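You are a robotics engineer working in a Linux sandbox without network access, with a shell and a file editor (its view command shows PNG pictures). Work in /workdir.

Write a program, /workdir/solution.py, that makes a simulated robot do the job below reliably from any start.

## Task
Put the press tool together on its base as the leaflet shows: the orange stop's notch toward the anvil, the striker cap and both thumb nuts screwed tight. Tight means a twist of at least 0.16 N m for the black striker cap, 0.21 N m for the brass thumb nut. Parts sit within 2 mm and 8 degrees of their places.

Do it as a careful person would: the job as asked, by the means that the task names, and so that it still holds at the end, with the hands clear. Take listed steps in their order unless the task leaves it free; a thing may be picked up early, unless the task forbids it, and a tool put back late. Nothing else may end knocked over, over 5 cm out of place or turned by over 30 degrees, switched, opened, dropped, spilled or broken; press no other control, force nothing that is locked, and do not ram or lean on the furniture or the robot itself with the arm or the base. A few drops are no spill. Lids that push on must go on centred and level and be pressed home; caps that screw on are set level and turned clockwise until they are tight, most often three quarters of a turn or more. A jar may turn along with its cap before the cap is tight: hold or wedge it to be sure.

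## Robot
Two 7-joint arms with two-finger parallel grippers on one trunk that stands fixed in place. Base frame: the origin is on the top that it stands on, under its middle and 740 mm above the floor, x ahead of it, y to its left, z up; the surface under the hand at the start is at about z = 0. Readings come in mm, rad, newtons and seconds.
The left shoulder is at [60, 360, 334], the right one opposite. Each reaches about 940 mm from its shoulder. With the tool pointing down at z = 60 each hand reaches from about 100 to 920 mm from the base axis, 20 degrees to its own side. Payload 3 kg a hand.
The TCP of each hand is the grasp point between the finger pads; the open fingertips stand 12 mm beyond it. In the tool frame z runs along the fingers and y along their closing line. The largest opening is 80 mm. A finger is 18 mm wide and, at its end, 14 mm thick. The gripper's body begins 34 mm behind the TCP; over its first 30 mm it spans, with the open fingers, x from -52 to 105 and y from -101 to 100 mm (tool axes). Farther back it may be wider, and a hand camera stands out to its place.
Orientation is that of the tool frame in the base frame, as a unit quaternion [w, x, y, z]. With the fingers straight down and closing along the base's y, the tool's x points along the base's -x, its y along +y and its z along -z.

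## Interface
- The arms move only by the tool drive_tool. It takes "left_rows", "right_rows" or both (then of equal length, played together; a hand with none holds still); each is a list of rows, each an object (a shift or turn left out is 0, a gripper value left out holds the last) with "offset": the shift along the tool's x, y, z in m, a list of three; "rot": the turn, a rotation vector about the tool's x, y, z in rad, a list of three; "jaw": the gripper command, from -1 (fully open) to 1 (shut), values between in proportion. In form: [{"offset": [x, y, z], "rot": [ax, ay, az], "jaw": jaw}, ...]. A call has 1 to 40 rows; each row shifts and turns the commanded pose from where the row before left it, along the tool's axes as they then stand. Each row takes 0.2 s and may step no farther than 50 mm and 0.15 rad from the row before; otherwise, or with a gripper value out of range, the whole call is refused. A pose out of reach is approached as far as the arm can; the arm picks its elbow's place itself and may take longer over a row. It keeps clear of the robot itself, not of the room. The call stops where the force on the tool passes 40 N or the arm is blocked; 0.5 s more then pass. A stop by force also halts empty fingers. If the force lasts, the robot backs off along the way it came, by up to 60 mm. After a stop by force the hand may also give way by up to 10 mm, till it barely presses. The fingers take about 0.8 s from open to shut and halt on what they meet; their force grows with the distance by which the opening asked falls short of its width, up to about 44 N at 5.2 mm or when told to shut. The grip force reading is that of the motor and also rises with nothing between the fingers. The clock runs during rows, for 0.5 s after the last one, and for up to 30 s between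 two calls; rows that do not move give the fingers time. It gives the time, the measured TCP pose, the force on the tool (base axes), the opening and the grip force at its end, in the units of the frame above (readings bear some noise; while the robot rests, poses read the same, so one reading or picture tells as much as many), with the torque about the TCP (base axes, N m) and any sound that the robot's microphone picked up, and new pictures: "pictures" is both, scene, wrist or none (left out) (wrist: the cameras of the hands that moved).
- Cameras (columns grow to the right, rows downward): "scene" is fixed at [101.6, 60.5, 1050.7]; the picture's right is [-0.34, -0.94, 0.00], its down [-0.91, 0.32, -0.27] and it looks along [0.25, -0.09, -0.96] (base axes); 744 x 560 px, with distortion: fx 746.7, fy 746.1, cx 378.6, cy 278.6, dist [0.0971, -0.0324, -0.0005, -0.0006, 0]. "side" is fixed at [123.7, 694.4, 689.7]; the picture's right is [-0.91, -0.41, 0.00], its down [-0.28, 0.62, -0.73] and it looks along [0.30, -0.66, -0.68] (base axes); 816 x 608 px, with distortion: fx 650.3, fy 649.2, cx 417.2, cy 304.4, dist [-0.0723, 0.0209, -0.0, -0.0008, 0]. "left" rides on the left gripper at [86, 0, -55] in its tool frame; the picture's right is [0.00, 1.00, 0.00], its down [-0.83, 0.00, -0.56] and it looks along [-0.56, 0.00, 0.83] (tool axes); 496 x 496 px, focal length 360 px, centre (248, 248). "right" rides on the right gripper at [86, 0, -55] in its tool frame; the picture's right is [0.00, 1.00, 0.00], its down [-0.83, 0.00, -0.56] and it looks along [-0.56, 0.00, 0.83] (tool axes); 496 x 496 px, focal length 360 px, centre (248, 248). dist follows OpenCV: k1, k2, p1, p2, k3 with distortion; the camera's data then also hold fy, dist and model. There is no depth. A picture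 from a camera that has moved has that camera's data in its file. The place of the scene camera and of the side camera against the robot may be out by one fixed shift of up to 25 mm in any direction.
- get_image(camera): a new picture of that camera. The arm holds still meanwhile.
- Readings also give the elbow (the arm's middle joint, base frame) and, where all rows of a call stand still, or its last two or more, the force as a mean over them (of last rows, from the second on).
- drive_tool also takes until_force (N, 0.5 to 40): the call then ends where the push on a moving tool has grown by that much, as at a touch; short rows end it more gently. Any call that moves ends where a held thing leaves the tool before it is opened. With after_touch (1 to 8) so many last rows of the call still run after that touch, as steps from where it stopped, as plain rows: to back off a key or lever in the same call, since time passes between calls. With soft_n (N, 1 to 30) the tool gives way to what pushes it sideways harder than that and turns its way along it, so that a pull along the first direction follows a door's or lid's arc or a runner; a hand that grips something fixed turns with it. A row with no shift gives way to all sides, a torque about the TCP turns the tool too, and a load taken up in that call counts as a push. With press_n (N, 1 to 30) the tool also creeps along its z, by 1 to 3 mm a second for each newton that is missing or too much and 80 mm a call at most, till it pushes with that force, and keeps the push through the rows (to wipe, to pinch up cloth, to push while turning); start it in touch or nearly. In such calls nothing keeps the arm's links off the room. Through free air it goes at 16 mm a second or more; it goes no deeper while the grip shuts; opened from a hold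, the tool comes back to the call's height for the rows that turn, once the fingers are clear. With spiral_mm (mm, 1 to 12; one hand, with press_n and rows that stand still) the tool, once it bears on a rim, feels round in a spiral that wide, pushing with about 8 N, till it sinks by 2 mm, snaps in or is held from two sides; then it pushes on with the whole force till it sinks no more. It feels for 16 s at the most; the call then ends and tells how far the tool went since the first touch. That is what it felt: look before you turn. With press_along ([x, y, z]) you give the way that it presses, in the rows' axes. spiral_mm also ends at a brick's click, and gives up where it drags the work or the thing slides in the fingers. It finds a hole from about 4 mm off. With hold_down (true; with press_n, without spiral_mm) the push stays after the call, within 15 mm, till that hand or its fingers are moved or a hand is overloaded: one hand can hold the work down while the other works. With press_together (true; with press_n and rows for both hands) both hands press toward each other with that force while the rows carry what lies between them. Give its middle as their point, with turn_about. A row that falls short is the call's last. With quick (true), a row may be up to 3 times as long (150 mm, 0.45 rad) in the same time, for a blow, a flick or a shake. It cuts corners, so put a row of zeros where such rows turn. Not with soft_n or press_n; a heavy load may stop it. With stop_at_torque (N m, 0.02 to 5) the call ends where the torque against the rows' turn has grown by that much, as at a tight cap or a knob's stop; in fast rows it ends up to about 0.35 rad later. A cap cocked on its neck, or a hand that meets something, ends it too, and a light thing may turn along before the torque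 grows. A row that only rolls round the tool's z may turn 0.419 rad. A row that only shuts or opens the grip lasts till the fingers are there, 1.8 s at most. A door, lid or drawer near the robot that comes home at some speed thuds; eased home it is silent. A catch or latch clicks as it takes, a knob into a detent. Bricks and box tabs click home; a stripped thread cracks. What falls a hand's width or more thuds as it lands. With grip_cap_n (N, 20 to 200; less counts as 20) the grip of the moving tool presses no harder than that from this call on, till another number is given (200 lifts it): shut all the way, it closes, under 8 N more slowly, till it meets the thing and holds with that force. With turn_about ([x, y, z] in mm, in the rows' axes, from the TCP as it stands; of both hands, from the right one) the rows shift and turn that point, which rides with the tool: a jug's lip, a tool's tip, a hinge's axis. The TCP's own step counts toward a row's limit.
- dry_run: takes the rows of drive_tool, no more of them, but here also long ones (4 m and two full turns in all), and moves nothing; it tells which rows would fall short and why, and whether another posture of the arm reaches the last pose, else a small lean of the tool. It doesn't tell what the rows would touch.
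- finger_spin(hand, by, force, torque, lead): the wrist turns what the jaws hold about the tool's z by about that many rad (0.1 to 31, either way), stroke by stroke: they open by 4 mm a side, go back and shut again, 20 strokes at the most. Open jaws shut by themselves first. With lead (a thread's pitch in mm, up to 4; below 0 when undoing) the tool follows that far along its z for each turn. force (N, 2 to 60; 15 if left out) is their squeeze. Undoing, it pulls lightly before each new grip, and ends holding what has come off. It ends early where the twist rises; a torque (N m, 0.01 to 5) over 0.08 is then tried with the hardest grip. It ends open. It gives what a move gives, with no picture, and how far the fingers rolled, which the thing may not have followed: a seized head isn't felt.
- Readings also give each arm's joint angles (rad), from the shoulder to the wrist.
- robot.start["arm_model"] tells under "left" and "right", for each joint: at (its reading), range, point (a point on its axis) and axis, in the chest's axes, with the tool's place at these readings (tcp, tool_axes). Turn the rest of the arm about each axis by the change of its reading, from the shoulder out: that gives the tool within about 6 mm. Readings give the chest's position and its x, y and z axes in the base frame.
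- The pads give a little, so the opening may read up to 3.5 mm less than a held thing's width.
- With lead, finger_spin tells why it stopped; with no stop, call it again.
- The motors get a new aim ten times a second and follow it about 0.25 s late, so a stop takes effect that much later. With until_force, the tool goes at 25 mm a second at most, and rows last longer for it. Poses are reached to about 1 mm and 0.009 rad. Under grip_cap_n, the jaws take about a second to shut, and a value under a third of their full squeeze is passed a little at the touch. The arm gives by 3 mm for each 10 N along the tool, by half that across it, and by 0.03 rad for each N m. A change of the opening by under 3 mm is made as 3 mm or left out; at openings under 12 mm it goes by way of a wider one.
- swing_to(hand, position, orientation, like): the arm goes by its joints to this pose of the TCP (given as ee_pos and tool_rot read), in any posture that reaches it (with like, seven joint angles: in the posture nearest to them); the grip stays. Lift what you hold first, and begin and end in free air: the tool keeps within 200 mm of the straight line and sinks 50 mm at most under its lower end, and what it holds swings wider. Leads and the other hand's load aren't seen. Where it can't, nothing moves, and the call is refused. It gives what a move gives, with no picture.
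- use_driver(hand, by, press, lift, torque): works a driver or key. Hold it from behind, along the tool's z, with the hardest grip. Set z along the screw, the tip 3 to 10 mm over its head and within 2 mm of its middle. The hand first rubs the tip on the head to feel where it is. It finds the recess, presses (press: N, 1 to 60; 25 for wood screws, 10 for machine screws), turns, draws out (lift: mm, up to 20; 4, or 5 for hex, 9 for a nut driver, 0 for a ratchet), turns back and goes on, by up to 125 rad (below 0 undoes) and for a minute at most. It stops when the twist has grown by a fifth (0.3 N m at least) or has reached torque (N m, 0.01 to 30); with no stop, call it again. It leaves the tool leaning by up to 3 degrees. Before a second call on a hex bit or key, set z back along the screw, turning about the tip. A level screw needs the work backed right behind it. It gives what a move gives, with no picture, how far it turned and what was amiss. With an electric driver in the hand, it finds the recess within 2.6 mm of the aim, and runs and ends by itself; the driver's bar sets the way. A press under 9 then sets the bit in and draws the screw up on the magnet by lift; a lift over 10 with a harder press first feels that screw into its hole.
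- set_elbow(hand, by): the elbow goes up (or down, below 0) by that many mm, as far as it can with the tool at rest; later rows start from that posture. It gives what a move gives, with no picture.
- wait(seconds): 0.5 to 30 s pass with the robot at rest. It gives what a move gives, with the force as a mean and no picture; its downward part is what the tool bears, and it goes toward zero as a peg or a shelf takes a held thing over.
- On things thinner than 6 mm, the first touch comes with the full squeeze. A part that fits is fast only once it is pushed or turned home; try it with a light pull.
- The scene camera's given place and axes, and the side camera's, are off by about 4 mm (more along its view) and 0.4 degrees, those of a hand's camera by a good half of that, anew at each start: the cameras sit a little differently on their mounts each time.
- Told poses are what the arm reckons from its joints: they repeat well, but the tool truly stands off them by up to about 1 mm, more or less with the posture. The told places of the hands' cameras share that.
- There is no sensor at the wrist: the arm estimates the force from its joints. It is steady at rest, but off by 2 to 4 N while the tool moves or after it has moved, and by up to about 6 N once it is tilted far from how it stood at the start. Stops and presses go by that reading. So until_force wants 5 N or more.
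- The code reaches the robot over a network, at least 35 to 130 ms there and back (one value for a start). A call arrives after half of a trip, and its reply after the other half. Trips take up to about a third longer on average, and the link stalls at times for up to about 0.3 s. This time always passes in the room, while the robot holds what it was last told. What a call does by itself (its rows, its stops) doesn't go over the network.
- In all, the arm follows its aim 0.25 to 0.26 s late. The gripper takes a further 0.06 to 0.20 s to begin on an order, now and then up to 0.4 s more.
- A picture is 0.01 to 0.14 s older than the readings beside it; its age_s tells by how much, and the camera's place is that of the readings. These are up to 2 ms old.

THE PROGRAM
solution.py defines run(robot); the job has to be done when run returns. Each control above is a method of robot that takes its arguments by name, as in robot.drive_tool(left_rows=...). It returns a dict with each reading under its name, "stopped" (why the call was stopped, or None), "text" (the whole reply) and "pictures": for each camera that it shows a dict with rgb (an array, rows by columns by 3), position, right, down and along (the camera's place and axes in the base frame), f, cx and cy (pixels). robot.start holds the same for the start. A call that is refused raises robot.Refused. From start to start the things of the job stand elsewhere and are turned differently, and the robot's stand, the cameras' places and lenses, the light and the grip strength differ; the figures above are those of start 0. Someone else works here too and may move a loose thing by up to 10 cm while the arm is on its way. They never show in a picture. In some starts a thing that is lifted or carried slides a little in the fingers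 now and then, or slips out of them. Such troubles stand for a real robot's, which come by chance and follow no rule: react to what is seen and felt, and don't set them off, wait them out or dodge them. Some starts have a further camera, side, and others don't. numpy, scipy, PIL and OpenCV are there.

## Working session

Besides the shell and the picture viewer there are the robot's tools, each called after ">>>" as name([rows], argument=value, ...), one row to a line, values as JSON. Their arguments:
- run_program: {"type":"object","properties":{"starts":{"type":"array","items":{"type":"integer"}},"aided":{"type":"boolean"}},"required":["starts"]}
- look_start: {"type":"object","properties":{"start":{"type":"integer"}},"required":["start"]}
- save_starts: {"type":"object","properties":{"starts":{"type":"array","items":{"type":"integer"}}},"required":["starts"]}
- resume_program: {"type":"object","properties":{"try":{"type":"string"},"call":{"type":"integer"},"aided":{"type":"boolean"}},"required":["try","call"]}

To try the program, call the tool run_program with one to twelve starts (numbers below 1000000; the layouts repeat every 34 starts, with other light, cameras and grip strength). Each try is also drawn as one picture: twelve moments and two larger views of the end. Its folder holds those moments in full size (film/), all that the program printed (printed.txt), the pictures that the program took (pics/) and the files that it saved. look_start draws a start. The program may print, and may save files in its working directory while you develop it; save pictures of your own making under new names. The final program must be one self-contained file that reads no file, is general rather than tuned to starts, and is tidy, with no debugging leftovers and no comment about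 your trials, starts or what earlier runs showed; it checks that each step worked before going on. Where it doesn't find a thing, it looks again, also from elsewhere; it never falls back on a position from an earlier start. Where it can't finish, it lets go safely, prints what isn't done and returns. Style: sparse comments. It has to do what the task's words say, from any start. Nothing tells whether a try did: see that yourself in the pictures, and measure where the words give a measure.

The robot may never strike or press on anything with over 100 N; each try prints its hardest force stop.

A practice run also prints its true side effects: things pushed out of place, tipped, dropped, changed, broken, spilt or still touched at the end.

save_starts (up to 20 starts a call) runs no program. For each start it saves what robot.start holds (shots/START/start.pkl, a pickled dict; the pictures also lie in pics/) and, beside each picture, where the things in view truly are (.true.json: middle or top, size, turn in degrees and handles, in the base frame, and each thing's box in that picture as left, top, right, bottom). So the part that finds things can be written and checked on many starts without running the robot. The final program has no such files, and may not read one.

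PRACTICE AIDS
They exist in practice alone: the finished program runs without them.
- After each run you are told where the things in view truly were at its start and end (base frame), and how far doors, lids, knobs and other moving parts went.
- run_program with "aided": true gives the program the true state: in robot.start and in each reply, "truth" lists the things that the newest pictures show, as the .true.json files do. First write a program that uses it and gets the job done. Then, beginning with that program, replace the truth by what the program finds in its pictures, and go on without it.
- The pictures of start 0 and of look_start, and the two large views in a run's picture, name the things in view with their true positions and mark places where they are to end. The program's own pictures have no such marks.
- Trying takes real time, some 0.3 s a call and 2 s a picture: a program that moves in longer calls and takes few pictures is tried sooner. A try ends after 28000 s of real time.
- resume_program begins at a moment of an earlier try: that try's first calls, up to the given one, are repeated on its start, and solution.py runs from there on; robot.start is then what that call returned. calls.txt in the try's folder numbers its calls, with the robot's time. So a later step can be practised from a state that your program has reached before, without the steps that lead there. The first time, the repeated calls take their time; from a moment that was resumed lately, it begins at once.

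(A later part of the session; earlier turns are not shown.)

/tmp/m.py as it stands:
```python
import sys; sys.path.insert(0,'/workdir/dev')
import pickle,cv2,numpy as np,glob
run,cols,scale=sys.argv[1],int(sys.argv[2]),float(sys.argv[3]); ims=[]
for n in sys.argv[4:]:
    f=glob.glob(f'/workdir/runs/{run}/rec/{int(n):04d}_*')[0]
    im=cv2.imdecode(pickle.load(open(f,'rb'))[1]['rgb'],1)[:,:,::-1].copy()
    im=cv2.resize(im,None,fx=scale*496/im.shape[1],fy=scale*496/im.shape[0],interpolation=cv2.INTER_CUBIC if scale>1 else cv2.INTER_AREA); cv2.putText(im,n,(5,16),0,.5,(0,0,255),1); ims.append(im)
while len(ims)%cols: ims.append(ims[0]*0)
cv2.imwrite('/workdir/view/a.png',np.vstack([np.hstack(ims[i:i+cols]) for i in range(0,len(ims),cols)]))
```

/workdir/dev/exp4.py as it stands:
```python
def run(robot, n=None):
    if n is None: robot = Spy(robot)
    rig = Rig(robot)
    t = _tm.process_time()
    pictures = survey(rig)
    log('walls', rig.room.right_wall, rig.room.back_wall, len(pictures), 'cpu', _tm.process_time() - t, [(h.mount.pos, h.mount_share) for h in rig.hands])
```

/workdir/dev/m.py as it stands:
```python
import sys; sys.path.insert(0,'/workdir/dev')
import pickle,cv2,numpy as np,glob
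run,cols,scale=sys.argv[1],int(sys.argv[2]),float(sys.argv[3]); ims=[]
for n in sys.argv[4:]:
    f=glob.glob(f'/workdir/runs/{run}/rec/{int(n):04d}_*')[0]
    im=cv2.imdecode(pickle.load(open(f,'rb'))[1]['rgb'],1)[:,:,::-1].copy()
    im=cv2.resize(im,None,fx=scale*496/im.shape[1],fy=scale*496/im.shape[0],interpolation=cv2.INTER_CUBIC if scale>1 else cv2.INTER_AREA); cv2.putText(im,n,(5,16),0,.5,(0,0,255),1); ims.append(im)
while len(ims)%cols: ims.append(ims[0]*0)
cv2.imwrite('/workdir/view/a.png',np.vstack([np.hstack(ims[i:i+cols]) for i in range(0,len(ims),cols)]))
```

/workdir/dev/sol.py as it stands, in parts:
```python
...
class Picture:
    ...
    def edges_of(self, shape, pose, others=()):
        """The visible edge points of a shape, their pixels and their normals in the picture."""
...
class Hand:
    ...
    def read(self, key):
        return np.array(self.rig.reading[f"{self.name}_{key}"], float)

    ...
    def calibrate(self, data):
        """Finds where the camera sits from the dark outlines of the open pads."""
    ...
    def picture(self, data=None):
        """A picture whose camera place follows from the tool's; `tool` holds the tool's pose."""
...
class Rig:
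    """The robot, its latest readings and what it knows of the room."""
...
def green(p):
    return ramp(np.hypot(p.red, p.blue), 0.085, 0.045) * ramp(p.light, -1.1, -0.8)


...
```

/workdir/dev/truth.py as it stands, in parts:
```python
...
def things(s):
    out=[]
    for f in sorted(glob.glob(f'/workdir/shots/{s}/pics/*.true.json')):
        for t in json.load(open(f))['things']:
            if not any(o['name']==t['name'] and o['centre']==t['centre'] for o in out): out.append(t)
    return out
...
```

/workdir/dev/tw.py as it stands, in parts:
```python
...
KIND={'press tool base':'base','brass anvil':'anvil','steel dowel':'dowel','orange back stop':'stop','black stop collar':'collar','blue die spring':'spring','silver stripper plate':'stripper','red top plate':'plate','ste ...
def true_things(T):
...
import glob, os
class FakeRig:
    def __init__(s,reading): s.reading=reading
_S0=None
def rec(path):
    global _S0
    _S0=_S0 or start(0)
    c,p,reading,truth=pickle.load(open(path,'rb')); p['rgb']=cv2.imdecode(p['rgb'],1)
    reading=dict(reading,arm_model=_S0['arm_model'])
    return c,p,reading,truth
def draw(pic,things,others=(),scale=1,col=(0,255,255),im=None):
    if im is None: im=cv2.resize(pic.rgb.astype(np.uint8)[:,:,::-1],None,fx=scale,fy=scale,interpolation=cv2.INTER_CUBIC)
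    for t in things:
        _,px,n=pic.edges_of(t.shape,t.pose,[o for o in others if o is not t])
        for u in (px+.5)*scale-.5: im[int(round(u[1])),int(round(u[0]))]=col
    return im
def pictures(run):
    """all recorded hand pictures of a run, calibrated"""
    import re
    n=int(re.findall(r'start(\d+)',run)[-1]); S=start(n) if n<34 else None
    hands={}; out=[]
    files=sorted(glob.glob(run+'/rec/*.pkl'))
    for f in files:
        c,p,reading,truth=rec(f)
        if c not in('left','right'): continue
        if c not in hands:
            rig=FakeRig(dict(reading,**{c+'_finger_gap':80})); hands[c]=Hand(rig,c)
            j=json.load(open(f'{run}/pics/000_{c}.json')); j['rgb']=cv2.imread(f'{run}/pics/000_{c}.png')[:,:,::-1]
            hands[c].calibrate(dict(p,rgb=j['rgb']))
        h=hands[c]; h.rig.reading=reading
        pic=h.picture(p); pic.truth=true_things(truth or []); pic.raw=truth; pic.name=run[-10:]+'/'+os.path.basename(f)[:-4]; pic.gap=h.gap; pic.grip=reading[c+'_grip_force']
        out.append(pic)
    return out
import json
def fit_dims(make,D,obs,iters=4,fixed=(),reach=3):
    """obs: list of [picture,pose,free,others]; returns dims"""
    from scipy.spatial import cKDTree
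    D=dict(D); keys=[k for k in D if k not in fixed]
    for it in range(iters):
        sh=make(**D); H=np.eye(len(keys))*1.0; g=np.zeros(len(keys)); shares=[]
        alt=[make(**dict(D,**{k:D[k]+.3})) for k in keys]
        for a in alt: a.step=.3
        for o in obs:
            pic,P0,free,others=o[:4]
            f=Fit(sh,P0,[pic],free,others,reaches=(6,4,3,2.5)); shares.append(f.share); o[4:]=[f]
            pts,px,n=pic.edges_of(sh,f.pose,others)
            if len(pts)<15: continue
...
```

>>> run_program(starts=[34,35,36,37,38,39,40,41,42,43,44,45], aided=true)

```text
start 34: the program ran to its end; ended at 50 s after 21 calls; force stops 0; side effects: none; picture: runs/011_start34/film.png
truly, at the start (base frame, mm): press tool base middle [385.0, 39.0, 61.0], turned 9.0 degrees; brass anvil middle [235.0, 134.0, 11.0], turned 51.0 degrees; steel dowel middle [276.0, -151.0, 23.0], turned -82.0 degrees; steel dowel middle [282.0, -191.0, 23.0], turned -82.0 degrees; orange back stop middle [384.0, 173.0, 6.0], turned -72.0 degrees; black stop collar middle [382.0, -77.0, 13.0], turned 141.0 degrees; blue die spring middle [473.0, -67.0, 16.0], turned 160.0 degrees; black stop collar middle [103.0, -113.0, 13.0], turned 34.0 degrees; blue die spring middle [231.0, 39.0, 16.0], turned -14.0 degrees; silver stripper plate middle [226.0, 273.0, 18.0], turned -89.0 degrees; red top plate middle [346.0, 291.0, 24.0], turned -12.0 degrees; steel punch middle [409.0, -376.0, 34.0], turned -122.0 degrees; black striker cap middle [431.0, -151.0, 16.0], turned 139.0 degrees; brass thumb nut middle [302.0, -326.0, 8.0], turned 110.0 degrees; brass thumb nut middle [606.0, -285.0, 8.0], turned -69.0 degrees; press tool leaflet middle [609.0, 7.0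, 133.0], turned -92.0 degrees
truly, at the end (base frame, mm): press tool base middle [385.0, 39.0, 61.0], turned 9.0 degrees; brass anvil middle [235.0, 134.0, 11.0], turned 51.0 degrees; steel dowel middle [276.0, -151.0, 23.0], turned -82.0 degrees; steel dowel middle [282.0, -191.0, 23.0], turned -82.0 degrees; orange back stop middle [384.0, 173.0, 6.0], turned -72.0 degrees; black stop collar middle [382.0, -77.0, 13.0], turned 141.0 degrees; blue die spring middle [473.0, -67.0, 16.0], turned 160.0 degrees; black stop collar middle [103.0, -113.0, 13.0], turned 34.0 degrees; blue die spring middle [231.0, 39.0, 16.0], turned -14.0 degrees; silver stripper plate middle [226.0, 273.0, 18.0], turned -89.0 degrees; red top plate middle [346.0, 291.0, 24.0], turned -12.0 degrees; steel punch middle [409.0, -376.0, 34.0], turned -122.0 degrees; black striker cap middle [431.0, -151.0, 16.0], turned 139.0 degrees; brass thumb nut middle [302.0, -326.0, 8.0], turned 110.0 degrees; brass thumb nut middle [606.0, -285.0, 8.0], turned -69.0 degrees; wooden plate rest middle [281.0, 272.0, 7.0], turned -92.0 degrees

start 35: the program ran to its end; ended at 50 s after 21 calls; force stops 0; side effects: none; picture: runs/011_start35/film.png
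truly, at the start (base frame, mm): press tool base middle [187.0, 117.0, 61.0], turned -39.0 degrees; brass anvil middle [281.0, -141.0, 11.0], turned -52.0 degrees; steel dowel middle [372.0, -169.0, 23.0], turned -106.0 degrees; steel dowel middle [361.0, -208.0, 23.0], turned -106.0 degrees; orange back stop middle [300.0, -19.0, 6.0], turned 11.0 degrees; black stop collar middle [160.0, -219.0, 13.0], turned -55.0 degrees; blue die spring middle [212.0, -149.0, 16.0], turned -93.0 degrees; black stop collar middle [173.0, -35.0, 13.0], turned -113.0 degrees; blue die spring middle [252.0, -213.0, 16.0], turned 132.0 degrees; silver stripper plate middle [358.0, 346.0, 18.0], turned -94.0 degrees; red top plate middle [463.0, 405.0, 20.0], turned -87.0 degrees; steel punch middle [395.0, -61.0, 34.0], turned -45.0 degrees; black striker cap middle [275.0, -351.0, 16.0], turned 29.0 degrees; brass thumb nut middle [449.0, -294.0, 8.0], turned -152.0 degrees; brass thumb nut middle [444.0, -204.0, 8.0], turned 34.0 degrees; press tool leaflet middle [590.0, -47.0, 133.0], turned -88.0 degrees
truly, at the end (base frame, mm): press tool base middle [187.0, 117.0, 61.0], turned -39.0 degrees; brass anvil middle [281.0, -141.0, 11.0], turned -52.0 degrees; steel dowel middle [372.0, -169.0, 23.0], turned -106.0 degrees; steel dowel middle [361.0, -208.0, 23.0], turned -106.0 degrees; orange back stop middle [300.0, -19.0, 6.0], turned 11.0 degrees; black stop collar middle [160.0, -219.0, 13.0], turned -55.0 degrees; blue die spring middle [212.0, -149.0, 16.0], turned -93.0 degrees; black stop collar middle [173.0, -35.0, 13.0], turned -113.0 degrees; blue die spring middle [252.0, -213.0, 16.0], turned 132.0 degrees; silver stripper plate middle [358.0, 346.0, 18.0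], turned -94.0 degrees; red top plate middle [463.0, 405.0, 20.0], turned -87.0 degrees; steel punch middle [395.0, -61.0, 34.0], turned -45.0 degrees; black striker cap middle [275.0, -351.0, 16.0], turned 29.0 degrees; brass thumb nut middle [449.0, -294.0, 8.0], turned -152.0 degrees; brass thumb nut middle [444.0, -204.0, 8.0], turned 34.0 degrees; wooden plate rest middle [413.0, 339.0, 7.0], turned -97.0 degrees

start 36: the program ran to its end; ended at 57 s after 27 calls; force stops 0; side effects: none; picture: runs/011_start36/film.png
truly, at the start (base frame, mm): press tool base middle [352.0, -446.0, 61.0], turned -84.0 degrees; brass anvil middle [383.0, -632.0, 11.0], turned -88.0 degrees; steel dowel middle [335.0, -699.0, 23.0], turned -115.0 degrees; steel dowel middle [319.0, -736.0, 23.0], turned -115.0 degrees; orange back stop middle [461.0, -294.0, 6.0], turned 58.0 degrees; black stop collar middle [210.0, -375.0, 13.0], turned -154.0 degrees; blue die spring middle [134.0, -632.0, 16.0], turned -75.0 degrees; black stop collar middle [469.0, -589.0, 13.0], turned 97.0 degrees; blue die spring middle [465.0, -402.0, 16.0], turned -81.0 degrees; silver stripper plate middle [237.0, -140.0, 18.0], turned -88.0 degrees; red top plate middle [410.0, -269.0, 18.0], turned 174.0 degrees; steel punch middle [105.0, -743.0, 34.0], turned 52.0 degrees; black striker cap middle [486.0, -724.0, 16.0], turned -35.0 degrees; brass thumb nut middle [133.0, -456.0, 8.0], turned -130.0 degrees; brass thumb nut middle [220.0, -446.0, 8.0], turned -27.0 degrees; press tool leaflet middle [609.0, -373.0, 133.0], turned -89.0 degrees
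truly, at the end (base frame, mm): press tool base middle [352.0, -446.0, 61.0], turned -84.0 degrees; brass anvil middle [383.0, -632.0, 11.0], turned -88.0 degrees; steel dowel middle [335.0, -699.0, 23.0], turned -115.0 degrees; steel dowel middle [319.0, -736.0, 23.0], turned -115.0 degrees; orange back stop middle [461.0, -294.0, 6.0], turned 58.0 degrees; black stop collar middle [210.0, -375.0, 13.0], turned -154.0 degrees; blue die spring middle [134.0, -632.0, 16.0], turned -75.0 degrees; black stop collar middle [469.0, -589.0, 13.0], turned 97.0 degrees; blue die spring middle [465.0, -402.0, 16.0], turned -81.0 degrees; silver stripper plate middle [237.0, -140.0, 18.0], turned -88.0 degrees; red top plate middle [410.0, -269.0, 18.0], turned 174.0 degrees; steel punch middle [105.0, -743.0, 34.0], turned 52.0 degrees; black striker cap middle [486.0, -724.0, 16.0], turned -35.0 degrees; brass thumb nut middle [133.0, -456.0, 8.0], turned -130.0 degrees; brass thumb nut middle [220.0, -446.0, 8.0], turned -27.0 degrees; steel lock jig middle [305.0, 370.0, 10.0], turned -90.0 degrees

start 37: the program ran to its end; ended at 47 s after 21 calls; force stops 0; side effects: none; picture: runs/011_start37/film.png
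truly, at the start (base frame, mm): press tool base middle [306.0, 30.0, 61.0], turned -89.0 degrees; brass anvil middle [76.0, -118.0, 11.0], turned 47.0 degrees; steel dowel middle [466.0, -138.0, 23.0], turned -86.0 degrees; steel dowel middle [469.0, -178.0, 23.0], turned -86.0 degrees; orange back stop middle [108.0, 178.0, 6.0], turned -173.0 degrees; black stop collar middle [157.0, -261.0, 13.0], turned -48.0 degrees; blue die spring middle [343.0, 185.0, 16.0], turned 134.0 degrees; black stop collar middle [368.0, -115.0, 13.0], turned 102.0 degrees; blue die spring middle [150.0, -28.0, 16.0], turned 58.0 degrees; silver stripper plate middle [379.0, 365.0, 18.0], turned -97.0 degrees; red top plate middle [506.0, 415.0, 20.0], turned 96.0 degrees; steel punch middle [342.0, -223.0, 34.0], turned -20.0 degrees; black striker cap middle [217.0, -120.0, 16.0], turned -135.0 degrees; brass thumb nut middle [277.0, -203.0, 8.0], turned 173.0 degrees; brass thumb nut middle [404.0, 113.0, 8.0], turned 47.0 degrees; press tool leaflet middle [610.0, 58.0, 133.0], turned -90.0 degrees
truly, at the end (base frame, mm): press tool base middle [306.0, 30.0, 61.0], turned -89.0 degrees; brass anvil middle [76.0, -118.0, 11.0], turned 47.0 degrees; steel dowel middle [466.0, -138.0, 23.0], turned -86.0 degrees; steel dowel middle [469.0, -178.0, 23.0], turned -86.0 degrees; orange back stop middle [108.0, 178.0, 6.0], turned -173.0 degrees; black stop collar middle [157.0, -261.0, 13.0], turned -48.0 degrees; blue die spring middle [343.0, 185.0, 16.0], turned 134.0 degrees; black stop collar middle [368.0, -115.0, 13.0], turned 102.0 degrees; blue die spring middle [150.0, -28.0, 16.0], turned 58.0 degrees; silver stripper plate middle [379.0, 365.0, 18.0], turned -97.0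 degrees; red top plate middle [506.0, 415.0, 20.0], turned 96.0 degrees; steel punch middle [342.0, -223.0, 34.0], turned -20.0 degrees; black striker cap middle [217.0, -120.0, 16.0], turned -135.0 degrees; brass thumb nut middle [277.0, -203.0, 8.0], turned 173.0 degrees; brass thumb nut middle [404.0, 113.0, 8.0], turned 47.0 degrees; wooden plate rest middle [433.0, 355.0, 7.0], turned -101.0 degrees

start 38: the program ran to its end; ended at 49 s after 21 calls; force stops 0; side effects: none; picture: runs/011_start38/film.png
truly, at the start (base frame, mm): press tool base middle [265.0, 12.0, 61.0], turned -90.0 degrees; brass anvil middle [329.0, -138.0, 11.0], turned 170.0 degrees; steel dowel middle [335.0, -313.0, 23.0], turned -60.0 degrees; steel dowel middle [355.0, -347.0, 23.0], turned -60.0 degrees; orange back stop middle [379.0, -48.0, 6.0], turned 61.0 degrees; black stop collar middle [316.0, 202.0, 13.0], turned 45.0 degrees; blue die spring middle [80.0, -100.0, 16.0], turned 139.0 degrees; black stop collar middle [162.0, -78.0, 13.0], turned 53.0 degrees; blue die spring middle [407.0, 110.0, 16.0], turned -154.0 degrees; silver stripper plate middle [221.0, 298.0, 18.0], turned -79.0 degrees; red top plate middle [133.0, 148.0, 10.0], turned -11.0 degrees; steel punch middle [141.0, -281.0, 34.0], turned -73.0 degrees; black striker cap middle [346.0, -227.0, 16.0], turned -111.0 degrees; brass thumb nut middle [184.0, -162.0, 8.0], turned -137.0 degrees; brass thumb nut middle [273.0, -176.0, 8.0], turned 167.0 degrees; press tool leaflet middle [550.0, -61.0, 133.0], turned -91.0 degrees
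truly, at the end (base frame, mm): press tool base middle [265.0, 12.0, 61.0], turned -90.0 degrees; brass anvil middle [329.0, -138.0, 11.0], turned 170.0 degrees; steel dowel middle [335.0, -313.0, 23.0], turned -60.0 degrees; steel dowel middle [355.0, -347.0, 23.0], turned -60.0 degrees; orange back stop middle [379.0, -48.0, 6.0], turned 61.0 degrees; black stop collar middle [316.0, 202.0, 13.0], turned 45.0 degrees; blue die spring middle [80.0, -100.0, 16.0], turned 139.0 degrees; black stop collar middle [162.0, -78.0, 13.0], turned 53.0 degrees; blue die spring middle [407.0, 110.0, 16.0], turned -154.0 degrees; silver stripper plate middle [221.0, 298.0, 18.0], turned -79.0 degrees; red top plate middle [133.0, 148.0, 10.0], turned -11.0 degrees; steel punch middle [141.0, -281.0, 34.0], turned -73.0 degrees; black striker cap middle [346.0, -227.0, 16.0], turned -111.0 degrees; brass thumb nut middle [184.0, -162.0, 8.0], turned -137.0 degrees; brass thumb nut middle [273.0, -176.0, 8.0], turned 167.0 degrees; wooden plate rest middle [275.0, 306.0, 7.0], turned -82.0 degrees

start 39: the program ran to its end; ended at 47 s after 21 calls; force stops 0; side effects: none; picture: runs/011_start39/film.png
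truly, at the start (base frame, mm): press tool base middle [306.0, 27.0, 61.0], turned 79.0 degrees; brass anvil middle [290.0, 192.0, 11.0], turned -178.0 degrees; steel dowel middle [442.0, -175.0, 23.0], turned -104.0 degrees; steel dowel middle [433.0, -214.0, 23.0], turned -104.0 degrees; orange back stop middle [117.0, 133.0, 6.0], turned -7.0 degrees; black stop collar middle [578.0, -361.0, 13.0], turned 62.0 degrees; blue die spring middle [190.0, 55.0, 16.0], turned 15.0 degrees; black stop collar middle [224.0, -191.0, 13.0], turned 83.0 degrees; blue die spring middle [411.0, -92.0, 16.0], turned 5.0 degrees; silver stripper plate middle [261.0, 383.0, 18.0], turned -98.0 degrees; red top plate middle [462.0, 129.0, 10.0], turned 98.0 degrees; steel punch middle [179.0, -281.0, 34.0], turned 165.0 degrees; black striker cap middle [288.0, -141.0, 16.0], turned 134.0 degrees; brass thumb nut middle [429.0, -8.0, 8.0], turned -145.0 degrees; brass thumb nut middle [358.0, -348.0, 8.0], turned 99.0 degrees; wooden pin block middle [431.0, -220.0, 10.0], turned -104.0 degrees
truly, at the end (base frame, mm): press tool base middle [306.0, 27.0, 61.0], turned 79.0 degrees; brass anvil middle [290.0, 192.0, 11.0], turned -178.0 degrees; steel dowel middle [442.0, -175.0, 23.0], turned -104.0 degrees; steel dowel middle [433.0, -214.0, 23.0], turned -104.0 degrees; orange back stop middle [117.0, 133.0, 6.0], turned -7.0 degrees; black stop collar middle [578.0, -361.0, 13.0], turned 62.0 degrees; blue die spring middle [190.0, 55.0, 16.0], turned 15.0 degrees; black stop collar middle [224.0, -191.0, 13.0], turned 83.0 degrees; blue die spring middle [411.0, -92.0, 16.0], turned 5.0 degrees; silver stripper plate middle [261.0, 383.0, 18.0], turned -98.0 degrees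; red top plate middle [462.0, 129.0, 10.0], turned 98.0 degrees; steel punch middle [179.0, -281.0, 34.0], turned 165.0 degrees; black striker cap middle [288.0, -141.0, 16.0], turned 134.0 degrees; brass thumb nut middle [429.0, -8.0, 8.0], turned -145.0 degrees; brass thumb nut middle [358.0, -348.0, 8.0], turned 99.0 degrees; wooden plate rest middle [315.0, 372.0, 7.0], turned -101.0 degrees

start 40: the program ran to its end; ended at 56 s after 22 calls; force stops 0; side effects: none; picture: runs/011_start40/film.png
truly, at the start (base frame, mm): press tool base middle [293.0, -200.0, 61.0], turned 179.0 degrees; brass anvil middle [257.0, -42.0, 11.0], turned 67.0 degrees; steel dowel middle [388.0, -367.0, 23.0], turned -77.0 degrees; steel dowel middle [397.0, -406.0, 23.0], turned -77.0 degrees; orange back stop middle [330.0, 39.0, 6.0], turned 56.0 degrees; black stop collar middle [355.0, -83.0, 13.0], turned 4.0 degrees; blue die spring middle [454.0, -237.0, 16.0], turned -44.0 degrees; black stop collar middle [149.0, 46.0, 13.0], turned 138.0 degrees; blue die spring middle [314.0, -371.0, 16.0], turned 89.0 degrees; silver stripper plate middle [236.0, 267.0, 18.0], turned -99.0 degrees; red top plate middle [408.0, 282.0, 19.0], turned 158.0 degrees; steel punch middle [502.0, -258.0, 34.0], turned 169.0 degrees; black striker cap middle [273.0, -434.0, 16.0], turned 154.0 degrees; brass thumb nut middle [211.0, -376.0, 8.0], turned 98.0 degrees; brass thumb nut middle [146.0, -82.0, 8.0], turned 113.0 degrees; press tool leaflet middle [616.0, 7.0, 133.0], turned -94.0 degrees
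truly, at the end (base frame, mm): press tool base middle [293.0, -200.0, 61.0], turned 179.0 degrees; brass anvil middle [257.0, -42.0, 11.0], turned 67.0 degrees; steel dowel middle [388.0, -367.0, 23.0], turned -77.0 degrees; steel dowel middle [397.0, -406.0, 23.0], turned -77.0 degrees; orange back stop middle [330.0, 39.0, 6.0], turned 56.0 degrees; black stop collar middle [355.0, -83.0, 13.0], turned 4.0 degrees; blue die spring middle [454.0, -237.0, 16.0], turned -44.0 degrees; black stop collar middle [149.0, 46.0, 13.0], turned 138.0 degrees; blue die spring middle [314.0, -371.0, 16.0], turned 89.0 degrees; silver stripper plate middle [236.0, 267.0, 18.0], turned -99.0 degrees; red top plate middle [408.0, 282.0, 19.0], turned 158.0 degrees; steel punch middle [502.0, -258.0, 34.0], turned 169.0 degrees; black striker cap middle [273.0, -434.0, 16.0], turned 154.0 degrees; brass thumb nut middle [211.0, -376.0, 8.0], turned 98.0 degrees; brass thumb nut middle [146.0, -82.0, 8.0], turned 113.0 degrees; wooden plate rest middle [290.0, 256.0, 7.0], turned -102.0 degrees

start 41: the program ran to its end; ended at 53 s after 21 calls; force stops 0; side effects: none; picture: runs/011_start41/film.png
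truly, at the start (base frame, mm): press tool base middle [341.0, 59.0, 61.0], turned 152.0 degrees; brass anvil middle [180.0, 76.0, 11.0], turned 139.0 degrees; steel dowel middle [358.0, -254.0, 23.0], turned -94.0 degrees; steel dowel middle [355.0, -294.0, 23.0], turned -94.0 degrees; orange back stop middle [220.0, -88.0, 6.0], turned 42.0 degrees; black stop collar middle [419.0, -112.0, 13.0], turned 21.0 degrees; blue die spring middle [90.0, -185.0, 16.0], turned 24.0 degrees; black stop collar middle [157.0, -19.0, 13.0], turned -174.0 degrees; blue die spring middle [447.0, -413.0, 16.0], turned 98.0 degrees; silver stripper plate middle [234.0, 315.0, 18.0], turned -92.0 degrees; red top plate middle [382.0, 294.0, 24.0], turned 70.0 degrees; steel punch middle [155.0, -266.0, 34.0], turned -75.0 degrees; black striker cap middle [541.0, -252.0, 16.0], turned 131.0 degrees; brass thumb nut middle [89.0, 55.0, 8.0], turned -8.0 degrees; brass thumb nut middle [340.0, -148.0, 8.0], turned -25.0 degrees; press tool leaflet middle [599.0, 55.0, 133.0], turned -99.0 degrees
truly, at the end (base frame, mm): press tool base middle [341.0, 59.0, 61.0], turned 152.0 degrees; brass anvil middle [180.0, 76.0, 11.0], turned 139.0 degrees; steel dowel middle [358.0, -254.0, 23.0], turned -94.0 degrees; steel dowel middle [355.0, -294.0, 23.0], turned -94.0 degrees; orange back stop middle [220.0, -88.0, 6.0], turned 42.0 degrees; black stop collar middle [419.0, -112.0, 13.0], turned 21.0 degrees; blue die spring middle [90.0, -185.0, 16.0], turned 24.0 degrees; black stop collar middle [157.0, -19.0, 13.0], turned -174.0 degrees; blue die spring middle [447.0, -413.0, 16.0], turned 98.0 degrees; silver stripper plate middle [234.0, 315.0, 18.0], turned -92.0 degrees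; red top plate middle [382.0, 294.0, 24.0], turned 70.0 degrees; steel punch middle [155.0, -266.0, 34.0], turned -75.0 degrees; black striker cap middle [541.0, -252.0, 16.0], turned 131.0 degrees; brass thumb nut middle [89.0, 55.0, 8.0], turned -8.0 degrees; brass thumb nut middle [340.0, -148.0, 8.0], turned -25.0 degrees; wooden plate rest middle [288.0, 310.0, 7.0], turned -95.0 degrees

start 42: the program ran to its end; ended at 49 s after 21 calls; force stops 0; side effects: none; picture: runs/011_start42/film.png
truly, at the start (base frame, mm): press tool base middle [209.0, 119.0, 61.0], turned -128.0 degrees; brass anvil middle [330.0, -112.0, 11.0], turned 49.0 degrees; steel dowel middle [422.0, -229.0, 23.0], turned -94.0 degrees; steel dowel middle [419.0, -269.0, 23.0], turned -94.0 degrees; orange back stop middle [397.0, 104.0, 6.0], turned -167.0 degrees; black stop collar middle [340.0, 192.0, 13.0], turned 137.0 degrees; blue die spring middle [144.0, -65.0, 16.0], turned -28.0 degrees; black stop collar middle [545.0, -311.0, 13.0], turned 0.0 degrees; blue die spring middle [340.0, 51.0, 16.0], turned 41.0 degrees; silver stripper plate middle [286.0, 317.0, 18.0], turned -63.0 degrees; red top plate middle [430.0, 333.0, 23.0], turned 167.0 degrees; steel punch middle [194.0, -75.0, 34.0], turned -24.0 degrees; black striker cap middle [242.0, -150.0, 16.0], turned 87.0 degrees; brass thumb nut middle [336.0, -190.0, 8.0], turned 21.0 degrees; brass thumb nut middle [228.0, -272.0, 8.0], turned -91.0 degrees; press tool leaflet middle [603.0, 50.0, 133.0], turned -89.0 degrees
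truly, at the end (base frame, mm): press tool base middle [209.0, 119.0, 61.0], turned -128.0 degrees; brass anvil middle [330.0, -112.0, 11.0], turned 49.0 degrees; steel dowel middle [422.0, -229.0, 23.0], turned -94.0 degrees; steel dowel middle [419.0, -269.0, 23.0], turned -94.0 degrees; orange back stop middle [397.0, 104.0, 6.0], turned -167.0 degrees; black stop collar middle [340.0, 192.0, 13.0], turned 137.0 degrees; blue die spring middle [144.0, -65.0, 16.0], turned -28.0 degrees; black stop collar middle [545.0, -311.0, 13.0], turned 0.0 degrees; blue die spring middle [340.0, 51.0, 16.0], turned 41.0 degrees; silver stripper plate middle [286.0, 317.0, 18.0], turned -63.0 degrees; red top plate middle [430.0, 333.0, 23.0], turned 167.0 degrees; steel punch middle [194.0, -75.0, 34.0], turned -24.0 degrees; black striker cap middle [242.0, -150.0, 16.0], turned 87.0 degrees; brass thumb nut middle [336.0, -190.0, 8.0], turned 21.0 degrees; brass thumb nut middle [228.0, -272.0, 8.0], turned -91.0 degrees; wooden plate rest middle [336.0, 339.0, 7.0], turned -66.0 degrees

start 43: the program ran to its end; ended at 49 s after 23 calls; force stops 0; side effects: none; picture: runs/011_start43/film.png
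truly, at the start (base frame, mm): press tool base middle [358.0, 27.0, 61.0], turned -99.0 degrees; brass anvil middle [216.0, 45.0, 11.0], turned -140.0 degrees; steel dowel middle [279.0, -195.0, 23.0], turned -88.0 degrees; steel dowel middle [280.0, -235.0, 23.0], turned -88.0 degrees; orange back stop middle [131.0, 94.0, 6.0], turned 178.0 degrees; black stop collar middle [459.0, -141.0, 13.0], turned 129.0 degrees; blue die spring middle [348.0, -253.0, 16.0], turned -67.0 degrees; black stop collar middle [207.0, -19.0, 13.0], turned -6.0 degrees; blue die spring middle [286.0, -369.0, 16.0], turned -53.0 degrees; silver stripper plate middle [283.0, 255.0, 18.0], turned -97.0 degrees; red top plate middle [438.0, 223.0, 24.0], turned -68.0 degrees; steel punch middle [113.0, -179.0, 34.0], turned 120.0 degrees; black striker cap middle [467.0, -31.0, 16.0], turned 173.0 degrees; brass thumb nut middle [214.0, -321.0, 8.0], turned -89.0 degrees; brass thumb nut middle [433.0, -246.0, 8.0], turned 101.0 degrees; press tool leaflet middle [619.0, -17.0, 133.0], turned -90.0 degrees
truly, at the end (base frame, mm): press tool base middle [358.0, 27.0, 61.0], turned -99.0 degrees; brass anvil middle [216.0, 45.0, 11.0], turned -140.0 degrees; steel dowel middle [279.0, -195.0, 23.0], turned -88.0 degrees; steel dowel middle [280.0, -235.0, 23.0], turned -88.0 degrees; orange back stop middle [131.0, 94.0, 6.0], turned 178.0 degrees; black stop collar middle [459.0, -141.0, 13.0], turned 129.0 degrees; blue die spring middle [348.0, -253.0, 16.0], turned -67.0 degrees; black stop collar middle [207.0, -19.0, 13.0], turned -6.0 degrees; blue die spring middle [286.0, -369.0, 16.0], turned -53.0 degrees; silver stripper plate middle [283.0, 255.0, 18.0], turned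 -97.0 degrees; red top plate middle [438.0, 223.0, 24.0], turned -68.0 degrees; steel punch middle [113.0, -179.0, 34.0], turned 120.0 degrees; black striker cap middle [467.0, -31.0, 16.0], turned 173.0 degrees; brass thumb nut middle [214.0, -321.0, 8.0], turned -89.0 degrees; brass thumb nut middle [433.0, -246.0, 8.0], turned 101.0 degrees; wooden plate rest middle [337.0, 245.0, 7.0], turned -100.0 degrees

start 44: the program ran to its end; ended at 48 s after 21 calls; force stops 0; side effects: none; picture: runs/011_start44/film.png
truly, at the start (base frame, mm): press tool base middle [327.0, 118.0, 61.0], turned 74.0 degrees; brass anvil middle [315.0, -343.0, 11.0], turned -38.0 degrees; steel dowel middle [326.0, -167.0, 23.0], turned -85.0 degrees; steel dowel middle [329.0, -207.0, 23.0], turned -85.0 degrees; orange back stop middle [117.0, 107.0, 6.0], turned 95.0 degrees; black stop collar middle [397.0, -14.0, 13.0], turned 42.0 degrees; blue die spring middle [220.0, -183.0, 16.0], turned -62.0 degrees; black stop collar middle [234.0, -68.0, 13.0], turned 85.0 degrees; blue die spring middle [440.0, -277.0, 16.0], turned 179.0 degrees; silver stripper plate middle [229.0, 374.0, 18.0], turned -80.0 degrees; red top plate middle [423.0, 314.0, 10.0], turned -94.0 degrees; steel punch middle [259.0, -297.0, 34.0], turned 153.0 degrees; black striker cap middle [181.0, -243.0, 16.0], turned 179.0 degrees; brass thumb nut middle [447.0, 58.0, 8.0], turned -5.0 degrees; brass thumb nut middle [417.0, -127.0, 8.0], turned 74.0 degrees; press tool leaflet middle [624.0, 21.0, 133.0], turned -88.0 degrees
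truly, at the end (base frame, mm): press tool base middle [327.0, 118.0, 61.0], turned 74.0 degrees; brass anvil middle [315.0, -343.0, 11.0], turned -38.0 degrees; steel dowel middle [326.0, -167.0, 23.0], turned -85.0 degrees; steel dowel middle [329.0, -207.0, 23.0], turned -85.0 degrees; orange back stop middle [117.0, 107.0, 6.0], turned 95.0 degrees; black stop collar middle [397.0, -14.0, 13.0], turned 42.0 degrees; blue die spring middle [220.0, -183.0, 16.0], turned -62.0 degrees; black stop collar middle [234.0, -68.0, 13.0], turned 85.0 degrees; blue die spring middle [440.0, -277.0, 16.0], turned 179.0 degrees; silver stripper plate middle [229.0, 374.0, 18.0], turned -80.0 degrees; red top plate middle [423.0, 314.0, 10.0], turned -94.0 degrees; steel punch middle [259.0, -297.0, 34.0], turned 153.0 degrees; black striker cap middle [181.0, -243.0, 16.0], turned 179.0 degrees; brass thumb nut middle [447.0, 58.0, 8.0], turned -5.0 degrees; brass thumb nut middle [417.0, -127.0, 8.0], turned 74.0 degrees; wooden plate rest middle [284.0, 381.0, 7.0], turned -83.0 degrees

start 45: the program ran to its end; ended at 58 s after 27 calls; force stops 0; side effects: none; picture: runs/011_start45/film.png
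truly, at the start (base frame, mm): press tool base middle [339.0, -436.0, 61.0], turned -88.0 degrees; brass anvil middle [240.0, -387.0, 11.0], turned -79.0 degrees; steel dowel middle [339.0, -677.0, 23.0], turned -86.0 degrees; steel dowel middle [342.0, -717.0, 23.0], turned -86.0 degrees; orange back stop middle [233.0, -49.0, 6.0], turned 17.0 degrees; black stop collar middle [431.0, -712.0, 13.0], turned 174.0 degrees; blue die spring middle [125.0, -760.0, 16.0], turned 179.0 degrees; black stop collar middle [103.0, -584.0, 13.0], turned -117.0 degrees; blue die spring middle [390.0, -290.0, 16.0], turned -150.0 degrees; silver stripper plate middle [240.0, -186.0, 18.0], turned -95.0 degrees; red top plate middle [413.0, -176.0, 23.0], turned -168.0 degrees; steel punch middle [302.0, -593.0, 34.0], turned 72.0 degrees; black striker cap middle [118.0, -668.0, 16.0], turned -78.0 degrees; brass thumb nut middle [209.0, -476.0, 8.0], turned 132.0 degrees; brass thumb nut middle [187.0, -875.0, 8.0], turned 166.0 degrees; yellow flat plunger middle [368.0, 37.0, 21.0], turned -90.0 degrees
truly, at the end (base frame, mm): press tool base middle [339.0, -436.0, 61.0], turned -88.0 degrees; brass anvil middle [240.0, -387.0, 11.0], turned -79.0 degrees; steel dowel middle [339.0, -677.0, 23.0], turned -86.0 degrees; steel dowel middle [342.0, -717.0, 23.0], turned -86.0 degrees; orange back stop middle [233.0, -49.0, 6.0], turned 17.0 degrees; black stop collar middle [431.0, -712.0, 13.0], turned 174.0 degrees; blue die spring middle [125.0, -760.0, 16.0], turned 179.0 degrees; black stop collar middle [103.0, -584.0, 13.0], turned -117.0 degrees; blue die spring middle [390.0, -290.0, 16.0], turned -150.0 degrees; silver stripper plate middle [240.0, -186.0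, 18.0], turned -95.0 degrees; red top plate middle [413.0, -176.0, 23.0], turned -168.0 degrees; steel punch middle [302.0, -593.0, 34.0], turned 72.0 degrees; black striker cap middle [118.0, -668.0, 16.0], turned -78.0 degrees; brass thumb nut middle [209.0, -476.0, 8.0], turned 132.0 degrees; brass thumb nut middle [187.0, -875.0, 8.0], turned 166.0 degrees; steel lock jig middle [305.0, 370.0, 10.0], turned -90.0 degrees
```

```bash
cd /workdir && for s in 34 35 36 37 38 39 40 41 42 43 44 45; do echo -n "$s: "; grep -h walls runs/011_start$s/log.txt | cut -c1-200; grep -c REFUSED runs/011_start$s/log.txt; done; cat runs/011_start36/log.txt | cut -c1-150; ls runs/011_start36/ runs/011_start36/pics | head -50; cat dev/truth.py
```

```text
34: walls -595.0 745.0 9 cpu 4.472253526 [(array([ 84.39,   2.2 , -53.19]), np.float64(1.0)), (array([ 84.82,  -1.21, -51.41]), np.float64(1.0))]
0
35: walls -540.0 740.0 9 cpu 5.257581683 [(array([ 84.36,  -0.42, -53.73]), np.float64(0.9180327868852459)), (array([ 87.54,  -1.04, -57.65]), np.float64(0.9672131147540983))]
0
36: walls -889.6 745.0 11 cpu 4.542618185 [(array([ 85.61,   2.69, -54.8 ]), np.float64(0.9988172488756887)), (array([ 88.52,  -1.58, -57.27]), np.float64(0.980767300971057))]
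0
37: walls -540.0 745.0 9 cpu 3.6566685390000004 [(array([ 85.85,   0.19, -58.73]), np.float64(0.9918032786885246)), (array([ 87.12,   0.17, -54.94]), np.float64(1.0))]
0
38: walls -590.0 695.0 9 cpu 4.120859243 [(array([ 87.92,  -0.52, -56.13]), np.float64(0.9426229508196722)), (array([ 86.64,   0.12, -52.44]), np.float64(1.0))]
0
39: walls -540.0 745.0 9 cpu 3.705837831 [(array([ 83.91,   0.15, -52.95]), np.float64(0.9754098360655737)), (array([ 84.82,  -0.65, -50.98]), np.float64(0.9918032786885246))]
0
40: walls -645.0 750.0 9 cpu 7.029095668 [(array([ 86.22,   1.68, -57.49]), np.float64(0.9472426034936673)), (array([ 88.69,  -3.53, -57.46]), np.float64(0.6967213114754098))]
0
41: walls -540.0 745.0 9 cpu 6.832408267000001 [(array([ 86.33,   0.6 , -57.26]), np.float64(0.9180327868852459)), (array([ 82.42,  -1.88, -49.66]), np.float64(0.9918032786885246))]
0
42: walls -540.0 745.0 9 cpu 4.437832183 [(array([ 88.28,  -0.39, -56.71]), np.float64(0.9924369061036429)), (array([ 87.82,  -2.01, -57.2 ]), np.float64(0.9754098360655737))]
0
43: walls -640.0 740.0 9 cpu 4.247154929000001 [(array([ 83.31,  -1.89, -56.03]), np.float64(0.9262295081967213)), (array([ 88.57,   1.58, -60.6 ]), np.float64(1.0))]
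0
44: walls -540.0 740.0 9 cpu 5.378419498 [(array([ 84.45,  -0.06, -56.36]), np.float64(0.9194221803237881)), (array([ 86.72,  -0.02, -59.08]), np.float64(0.9836065573770492))]
0
45: walls -890.0 745.0 11 cpu 4.549882692 [(array([ 82.94,  -0.81, -51.44]), np.float64(1.0)), (array([ 85.66,  -1.11, -54.24]), np.float64(1.0))]
0
  #1 t1.6 drive l [560.6, -92.0, 369.9] F [-0.2, 0.6, 0.0] Tz 0.02 gap 80.0 0.1  
  #2 t2.9 drive r [68.6, -779.5, 369.7] F [-1.0, 0.0, -0.4] Tz -0.04 gap 80.0 0.1  
  #3 t6.6 swing r [251.5, -634.3, 272.3] F [-1.3, -1.9, -1.8] Tz -0.05 gap 80.0 0.1  
  #4 t8.0 swing r [379.6, -698.4, 308.8] F [0.3, -1.2, -1.3] Tz 0.01 gap 80.0 0.0  
  #5 pic right
  #6 t11.6 swing r [330.8, -699.7, 309.1] F [0.4, -0.6, -1.6] Tz 0.17 gap 80.0 0.0  
  #7 pic right
  #8 t16.3 swing r [328.2, -699.5, 308.2] F [-0.1, -0.7, -0.8] Tz 0.11 gap 80.0 0.1  
  #9 pic right
  #10 t18.3 swing r [328.6, -446.9, 308.6] F [-0.5, -0.7, -0.6] Tz 0.16 gap 80.0 0.1  
  #11 pic right
  #12 t23.7 swing r [331.5, -447.5, 308.5] F [-0.8, -0.5, -0.8] Tz 0.17 gap 80.0 0.1  
  #13 pic right
  #14 t26.7 swing l [529.4, 359.8, 625.8] F [-0.5, 0.1, 2.0] Tz 0.11 gap 80.0 0.0  
  #15 t28.9 swing r [331.2, -194.8, 308.3] F [-1.5, -1.2, -2.6] Tz 0.06 gap 80.0 0.0  
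  #16 pic right
  #17 t34.2 swing r [328.6, -195.1, 309.1] F [-2.1, -0.5, -1.4] Tz 0.04 gap 80.0 0.2  
  #18 pic right
  #19 t36.5 swing r [328.0, 58.3, 308.6] F [-1.1, 0.0, -0.6] Tz 0.04 gap 80.0 0.1  
  #20 pic right
  #21 t41.9 swing r [331.6, 57.1, 308.5] F [-1.3, -0.8, -1.1] Tz -0.02 gap 80.0 0.1  
  #22 pic right
  #23 t46.0 swing r [528.5, -360.2, 625.6] F [-0.7, 2.0, -0.1] Tz -0.08 gap 80.0 0.0  
  #24 t51.5 swing l [330.9, 309.8, 308.6] F [0.6, -1.0, -0.2] Tz 0.17 gap 80.0 0.1  
  #25 pic left
  #26 t56.9 swing l [328.6, 310.3, 308.5] F [1.3, 1.0, 1.2] Tz 0.05 gap 80.0 0.1  
  #27 pic left
walls -889.6 745.0 11 cpu 4.542618185 [(array([ 85.61,   2.69, -54.8 ]), np.float64(0.9988172488756887)), (array([ 88.52,  -1.58, -57.27]), np.float64
runs/011_start36/:
calls.txt
film
film.png
log.txt
pics
printed.txt
rec
solution.py

runs/011_start36/pics:
000_left.json
000_left.png
000_right.json
000_right.png
000_scene.json
000_scene.png
000_side.json
000_side.png
006_right.json
006_right.png
008_right.json
008_right.png
011_right.json
011_right.png
014_right.json
014_right.png
017_right.json
017_right.png
021_right.json
021_right.png
024_right.json
024_right.png
026_right.json
026_right.png
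029_right.json
029_right.png
033_left.json
033_left.png
036_left.json
036_left.png
import json, glob, numpy as np
def things(s):
    out=[]
    for f in sorted(glob.glob(f'/workdir/shots/{s}/pics/*.true.json')):
        for t in json.load(open(f))['things']:
            if not any(o['name']==t['name'] and o['centre']==t['centre'] for o in out): out.append(t)
    return out
if __name__=='__main__':
    from collections import defaultdict
    by=defaultdict(list)
    for s in range(34):
        T=things(s)
        for t in T: by[t['name']].append((s,t))
        print(s,len(T),end='; ')
    print()
    for n,l in by.items():
        c=np.array([t['centre'] for s,t in l])
        print(n,len(l),c.min(0),c.max(0),{tuple(t['size']) for s,t in l},'tilts',[(s,t['tilt'],t['foot_top_z']) for s,t in l if t['tilt']], set(k for s,t in l for k in t))
    for n in ['press tool base','press tool leaflet','red top plate','silver stripper plate']:
        print(n,[(s,*map(int,t['centre']),int(t['yaw'])) for s,t in by[n]])
```

```bash
cd /workdir && python3 dev/m.py 011_start36 4 0.7 5 7 9 11 13 16 18 20 22 25 27 && python3 - <<'E'
import sys; sys.path.insert(0,'dev')
from truth import things
for s in (0,9):
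    print([(t['name'][-8:],t['centre'],t['yaw']) for t in things(s)][:5])
E
```

```text
[('ool base', [385.0, 40.0, 61.0], 9.0), ('ss anvil', [235.0, 134.0, 11.0], 51.0), ('el dowel', [276.0, -151.0, 23.0], -82.0), ('el dowel', [282.0, -191.0, 23.0], -82.0), ('ack stop', [384.0, 173.0, 6.0], -72.0)]
[('ool base', [358.0, 26.0, 61.0], -99.0), ('ss anvil', [216.0, 45.0, 11.0], -140.0), ('el dowel', [279.0, -196.0, 23.0], -88.0), ('el dowel', [280.0, -236.0, 23.0], -88.0), ('ack stop', [131.0, 94.0, 6.0], 178.0)]
```

View /workdir/view/a.png

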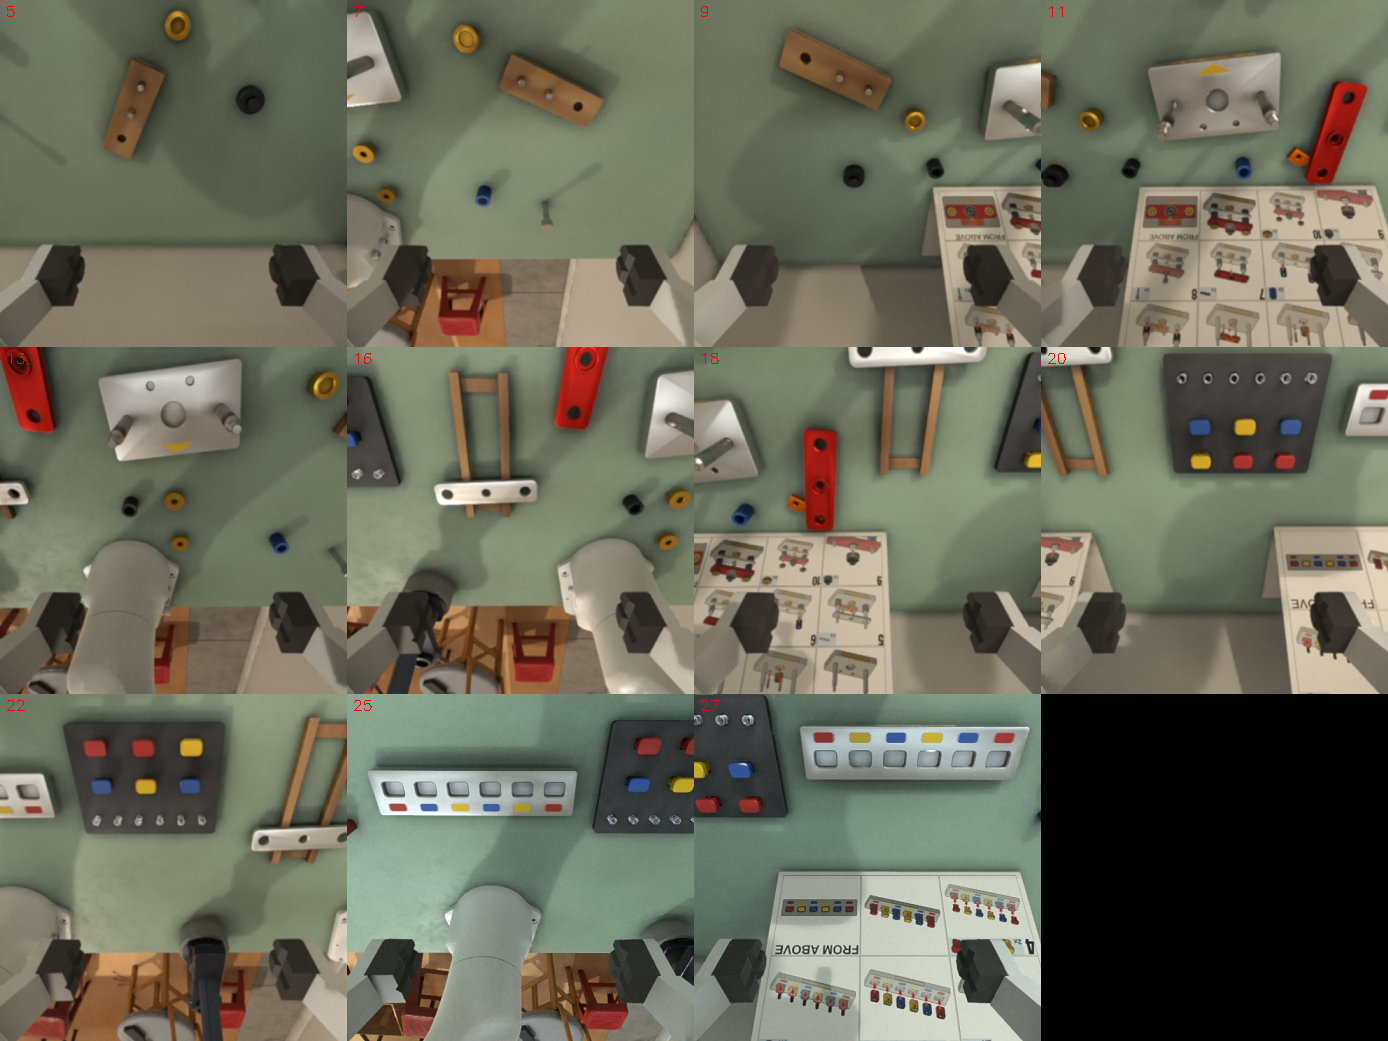

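```bash
cd /workdir && python3 - <<'E'
import re
s=open('dev/tw.py').read()
a=s.index('class FakeRig'); b=s.index('_S0=None')
s=s[:a]+'''class FakeRobot:
    class Refused(Exception): pass
    def __init__(s,start): s.start=start
'''+s[b:]
a=s.index('def draw('); b=s.index('import json\ndef fit_dims')
s=s[:a]+'''def draw(pic,things,others=(),scale=1,col=(0,255,255),im=None):
    if im is None: im=cv2.resize(np.ascontiguousarray(pic.rgb[:,:,::-1]),None,fx=scale,fy=scale,interpolation=cv2.INTER_CUBIC)
    for t in things:
        blockers=pic.blockers; pic.blockers=[b for b in blockers if b is not t]
        _,px,n=pic.edges_of(t.shape,t.pose,[o for o in others if o is not t]); pic.blockers=blockers
        for u in (px+.5)*scale-.5: im[int(round(u[1])),int(round(u[0]))]=col
    return im
def pictures(run,only=None):
    """a rig and the recorded hand pictures of a run, calibrated"""
    if not run.startswith('/'): run='/workdir/runs/'+run
    out=[]; rig=None
    for f in sorted(glob.glob(run+'/rec/*.pkl')):
        if rig and only is not None and int(os.path.basename(f)[:4]) not in only: continue
        c,p,reading,truth=rec(f)
        if c not in('left','right'): continue
        if rig is None:
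            rig=Rig(FakeRobot(dict(reading,left_finger_gap=80,right_finger_gap=80)))
            for h in rig.hands:
                h.calibrate(dict(p,rgb=cv2.imread(f'{run}/pics/000_{h.name}.png')[:,:,::-1]))
            if only is not None and int(os.path.basename(f)[:4]) not in only: continue
        rig.reading=reading; h=rig.hands[c=='right']
        pic=h.picture(p); pic.rgb=p['rgb']; pic.truth=true_things(truth or []); pic.raw=truth; pic.name=run[-10:]+'/'+os.path.basename(f)[:-4]; pic.gap=h.gap; pic.grip=reading[c+'_grip_force']; pic.hand=h
        out.append(pic)
    return rig,out
def all_truth(pics):
    out=[]
    for p in pics:
        for t in p.raw or []:
            if not any(o['name']==t['name'] and np.linalg.norm(np.subtract(o['centre'],t['centre']))<3 for o in out): out.append(t)
    return out
def tile(ims,cols,path='/workdir/view/a.png'):
    h=max(i.shape[0] for i in ims); w=max(i.shape[1] for i in ims)
    ims=[cv2.copyMakeBorder(i if i.ndim==3 else np.dstack([i]*3),0,h-i.shape[0],0,w-i.shape[1],0) for i in ims]
    while len(ims)%cols: ims.append(ims[0]*0)
    cv2.imwrite(path,np.vstack([np.hstack(ims[i:i+cols]) for i in range(0,len(ims),cols)]))
'''+s[b:]
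open('dev/tw.py','w').write(s)
E
cat > /tmp/w.py <<'E'
import sys; sys.path.insert(0,'/workdir/dev')
from tw import *
ims=[]
for s in (34,36,43,45):
    rig,pics=pictures(f'011_start{s}')
    p=pics[0]
    ims+= [p.rgb[:,:,::-1].copy(), np.clip(128+np.dstack([p.blue*600,p.light*100,p.red*600]),0,255).astype(np.uint8), (green(p)*255).astype(np.uint8)]
    print(s,p.table,[ (t['name'],t['centre']) for t in all_truth(pics) if t['name'] not in KIND][:3])
tile([cv2.resize(i,None,fx=.5,fy=.5,interpolation=cv2.INTER_AREA) for i in ims],6)
E
python3 /tmp/w.py
```

```text
34 [111.97 123.91 104.  ] []
36 [ 94.43 102.05  82.94] [('blue flat plunger', [322.0, 37.0, 21.0]), ('steel lock jig', [305.0, 370.0, 10.0])]
43 [110.36 125.21 114.97] []
45 [113.58 125.95 106.9 ] [('blue flat plunger', [322.0, 37.0, 21.0]), ('steel lock jig', [305.0, 370.0, 10.0])]
```

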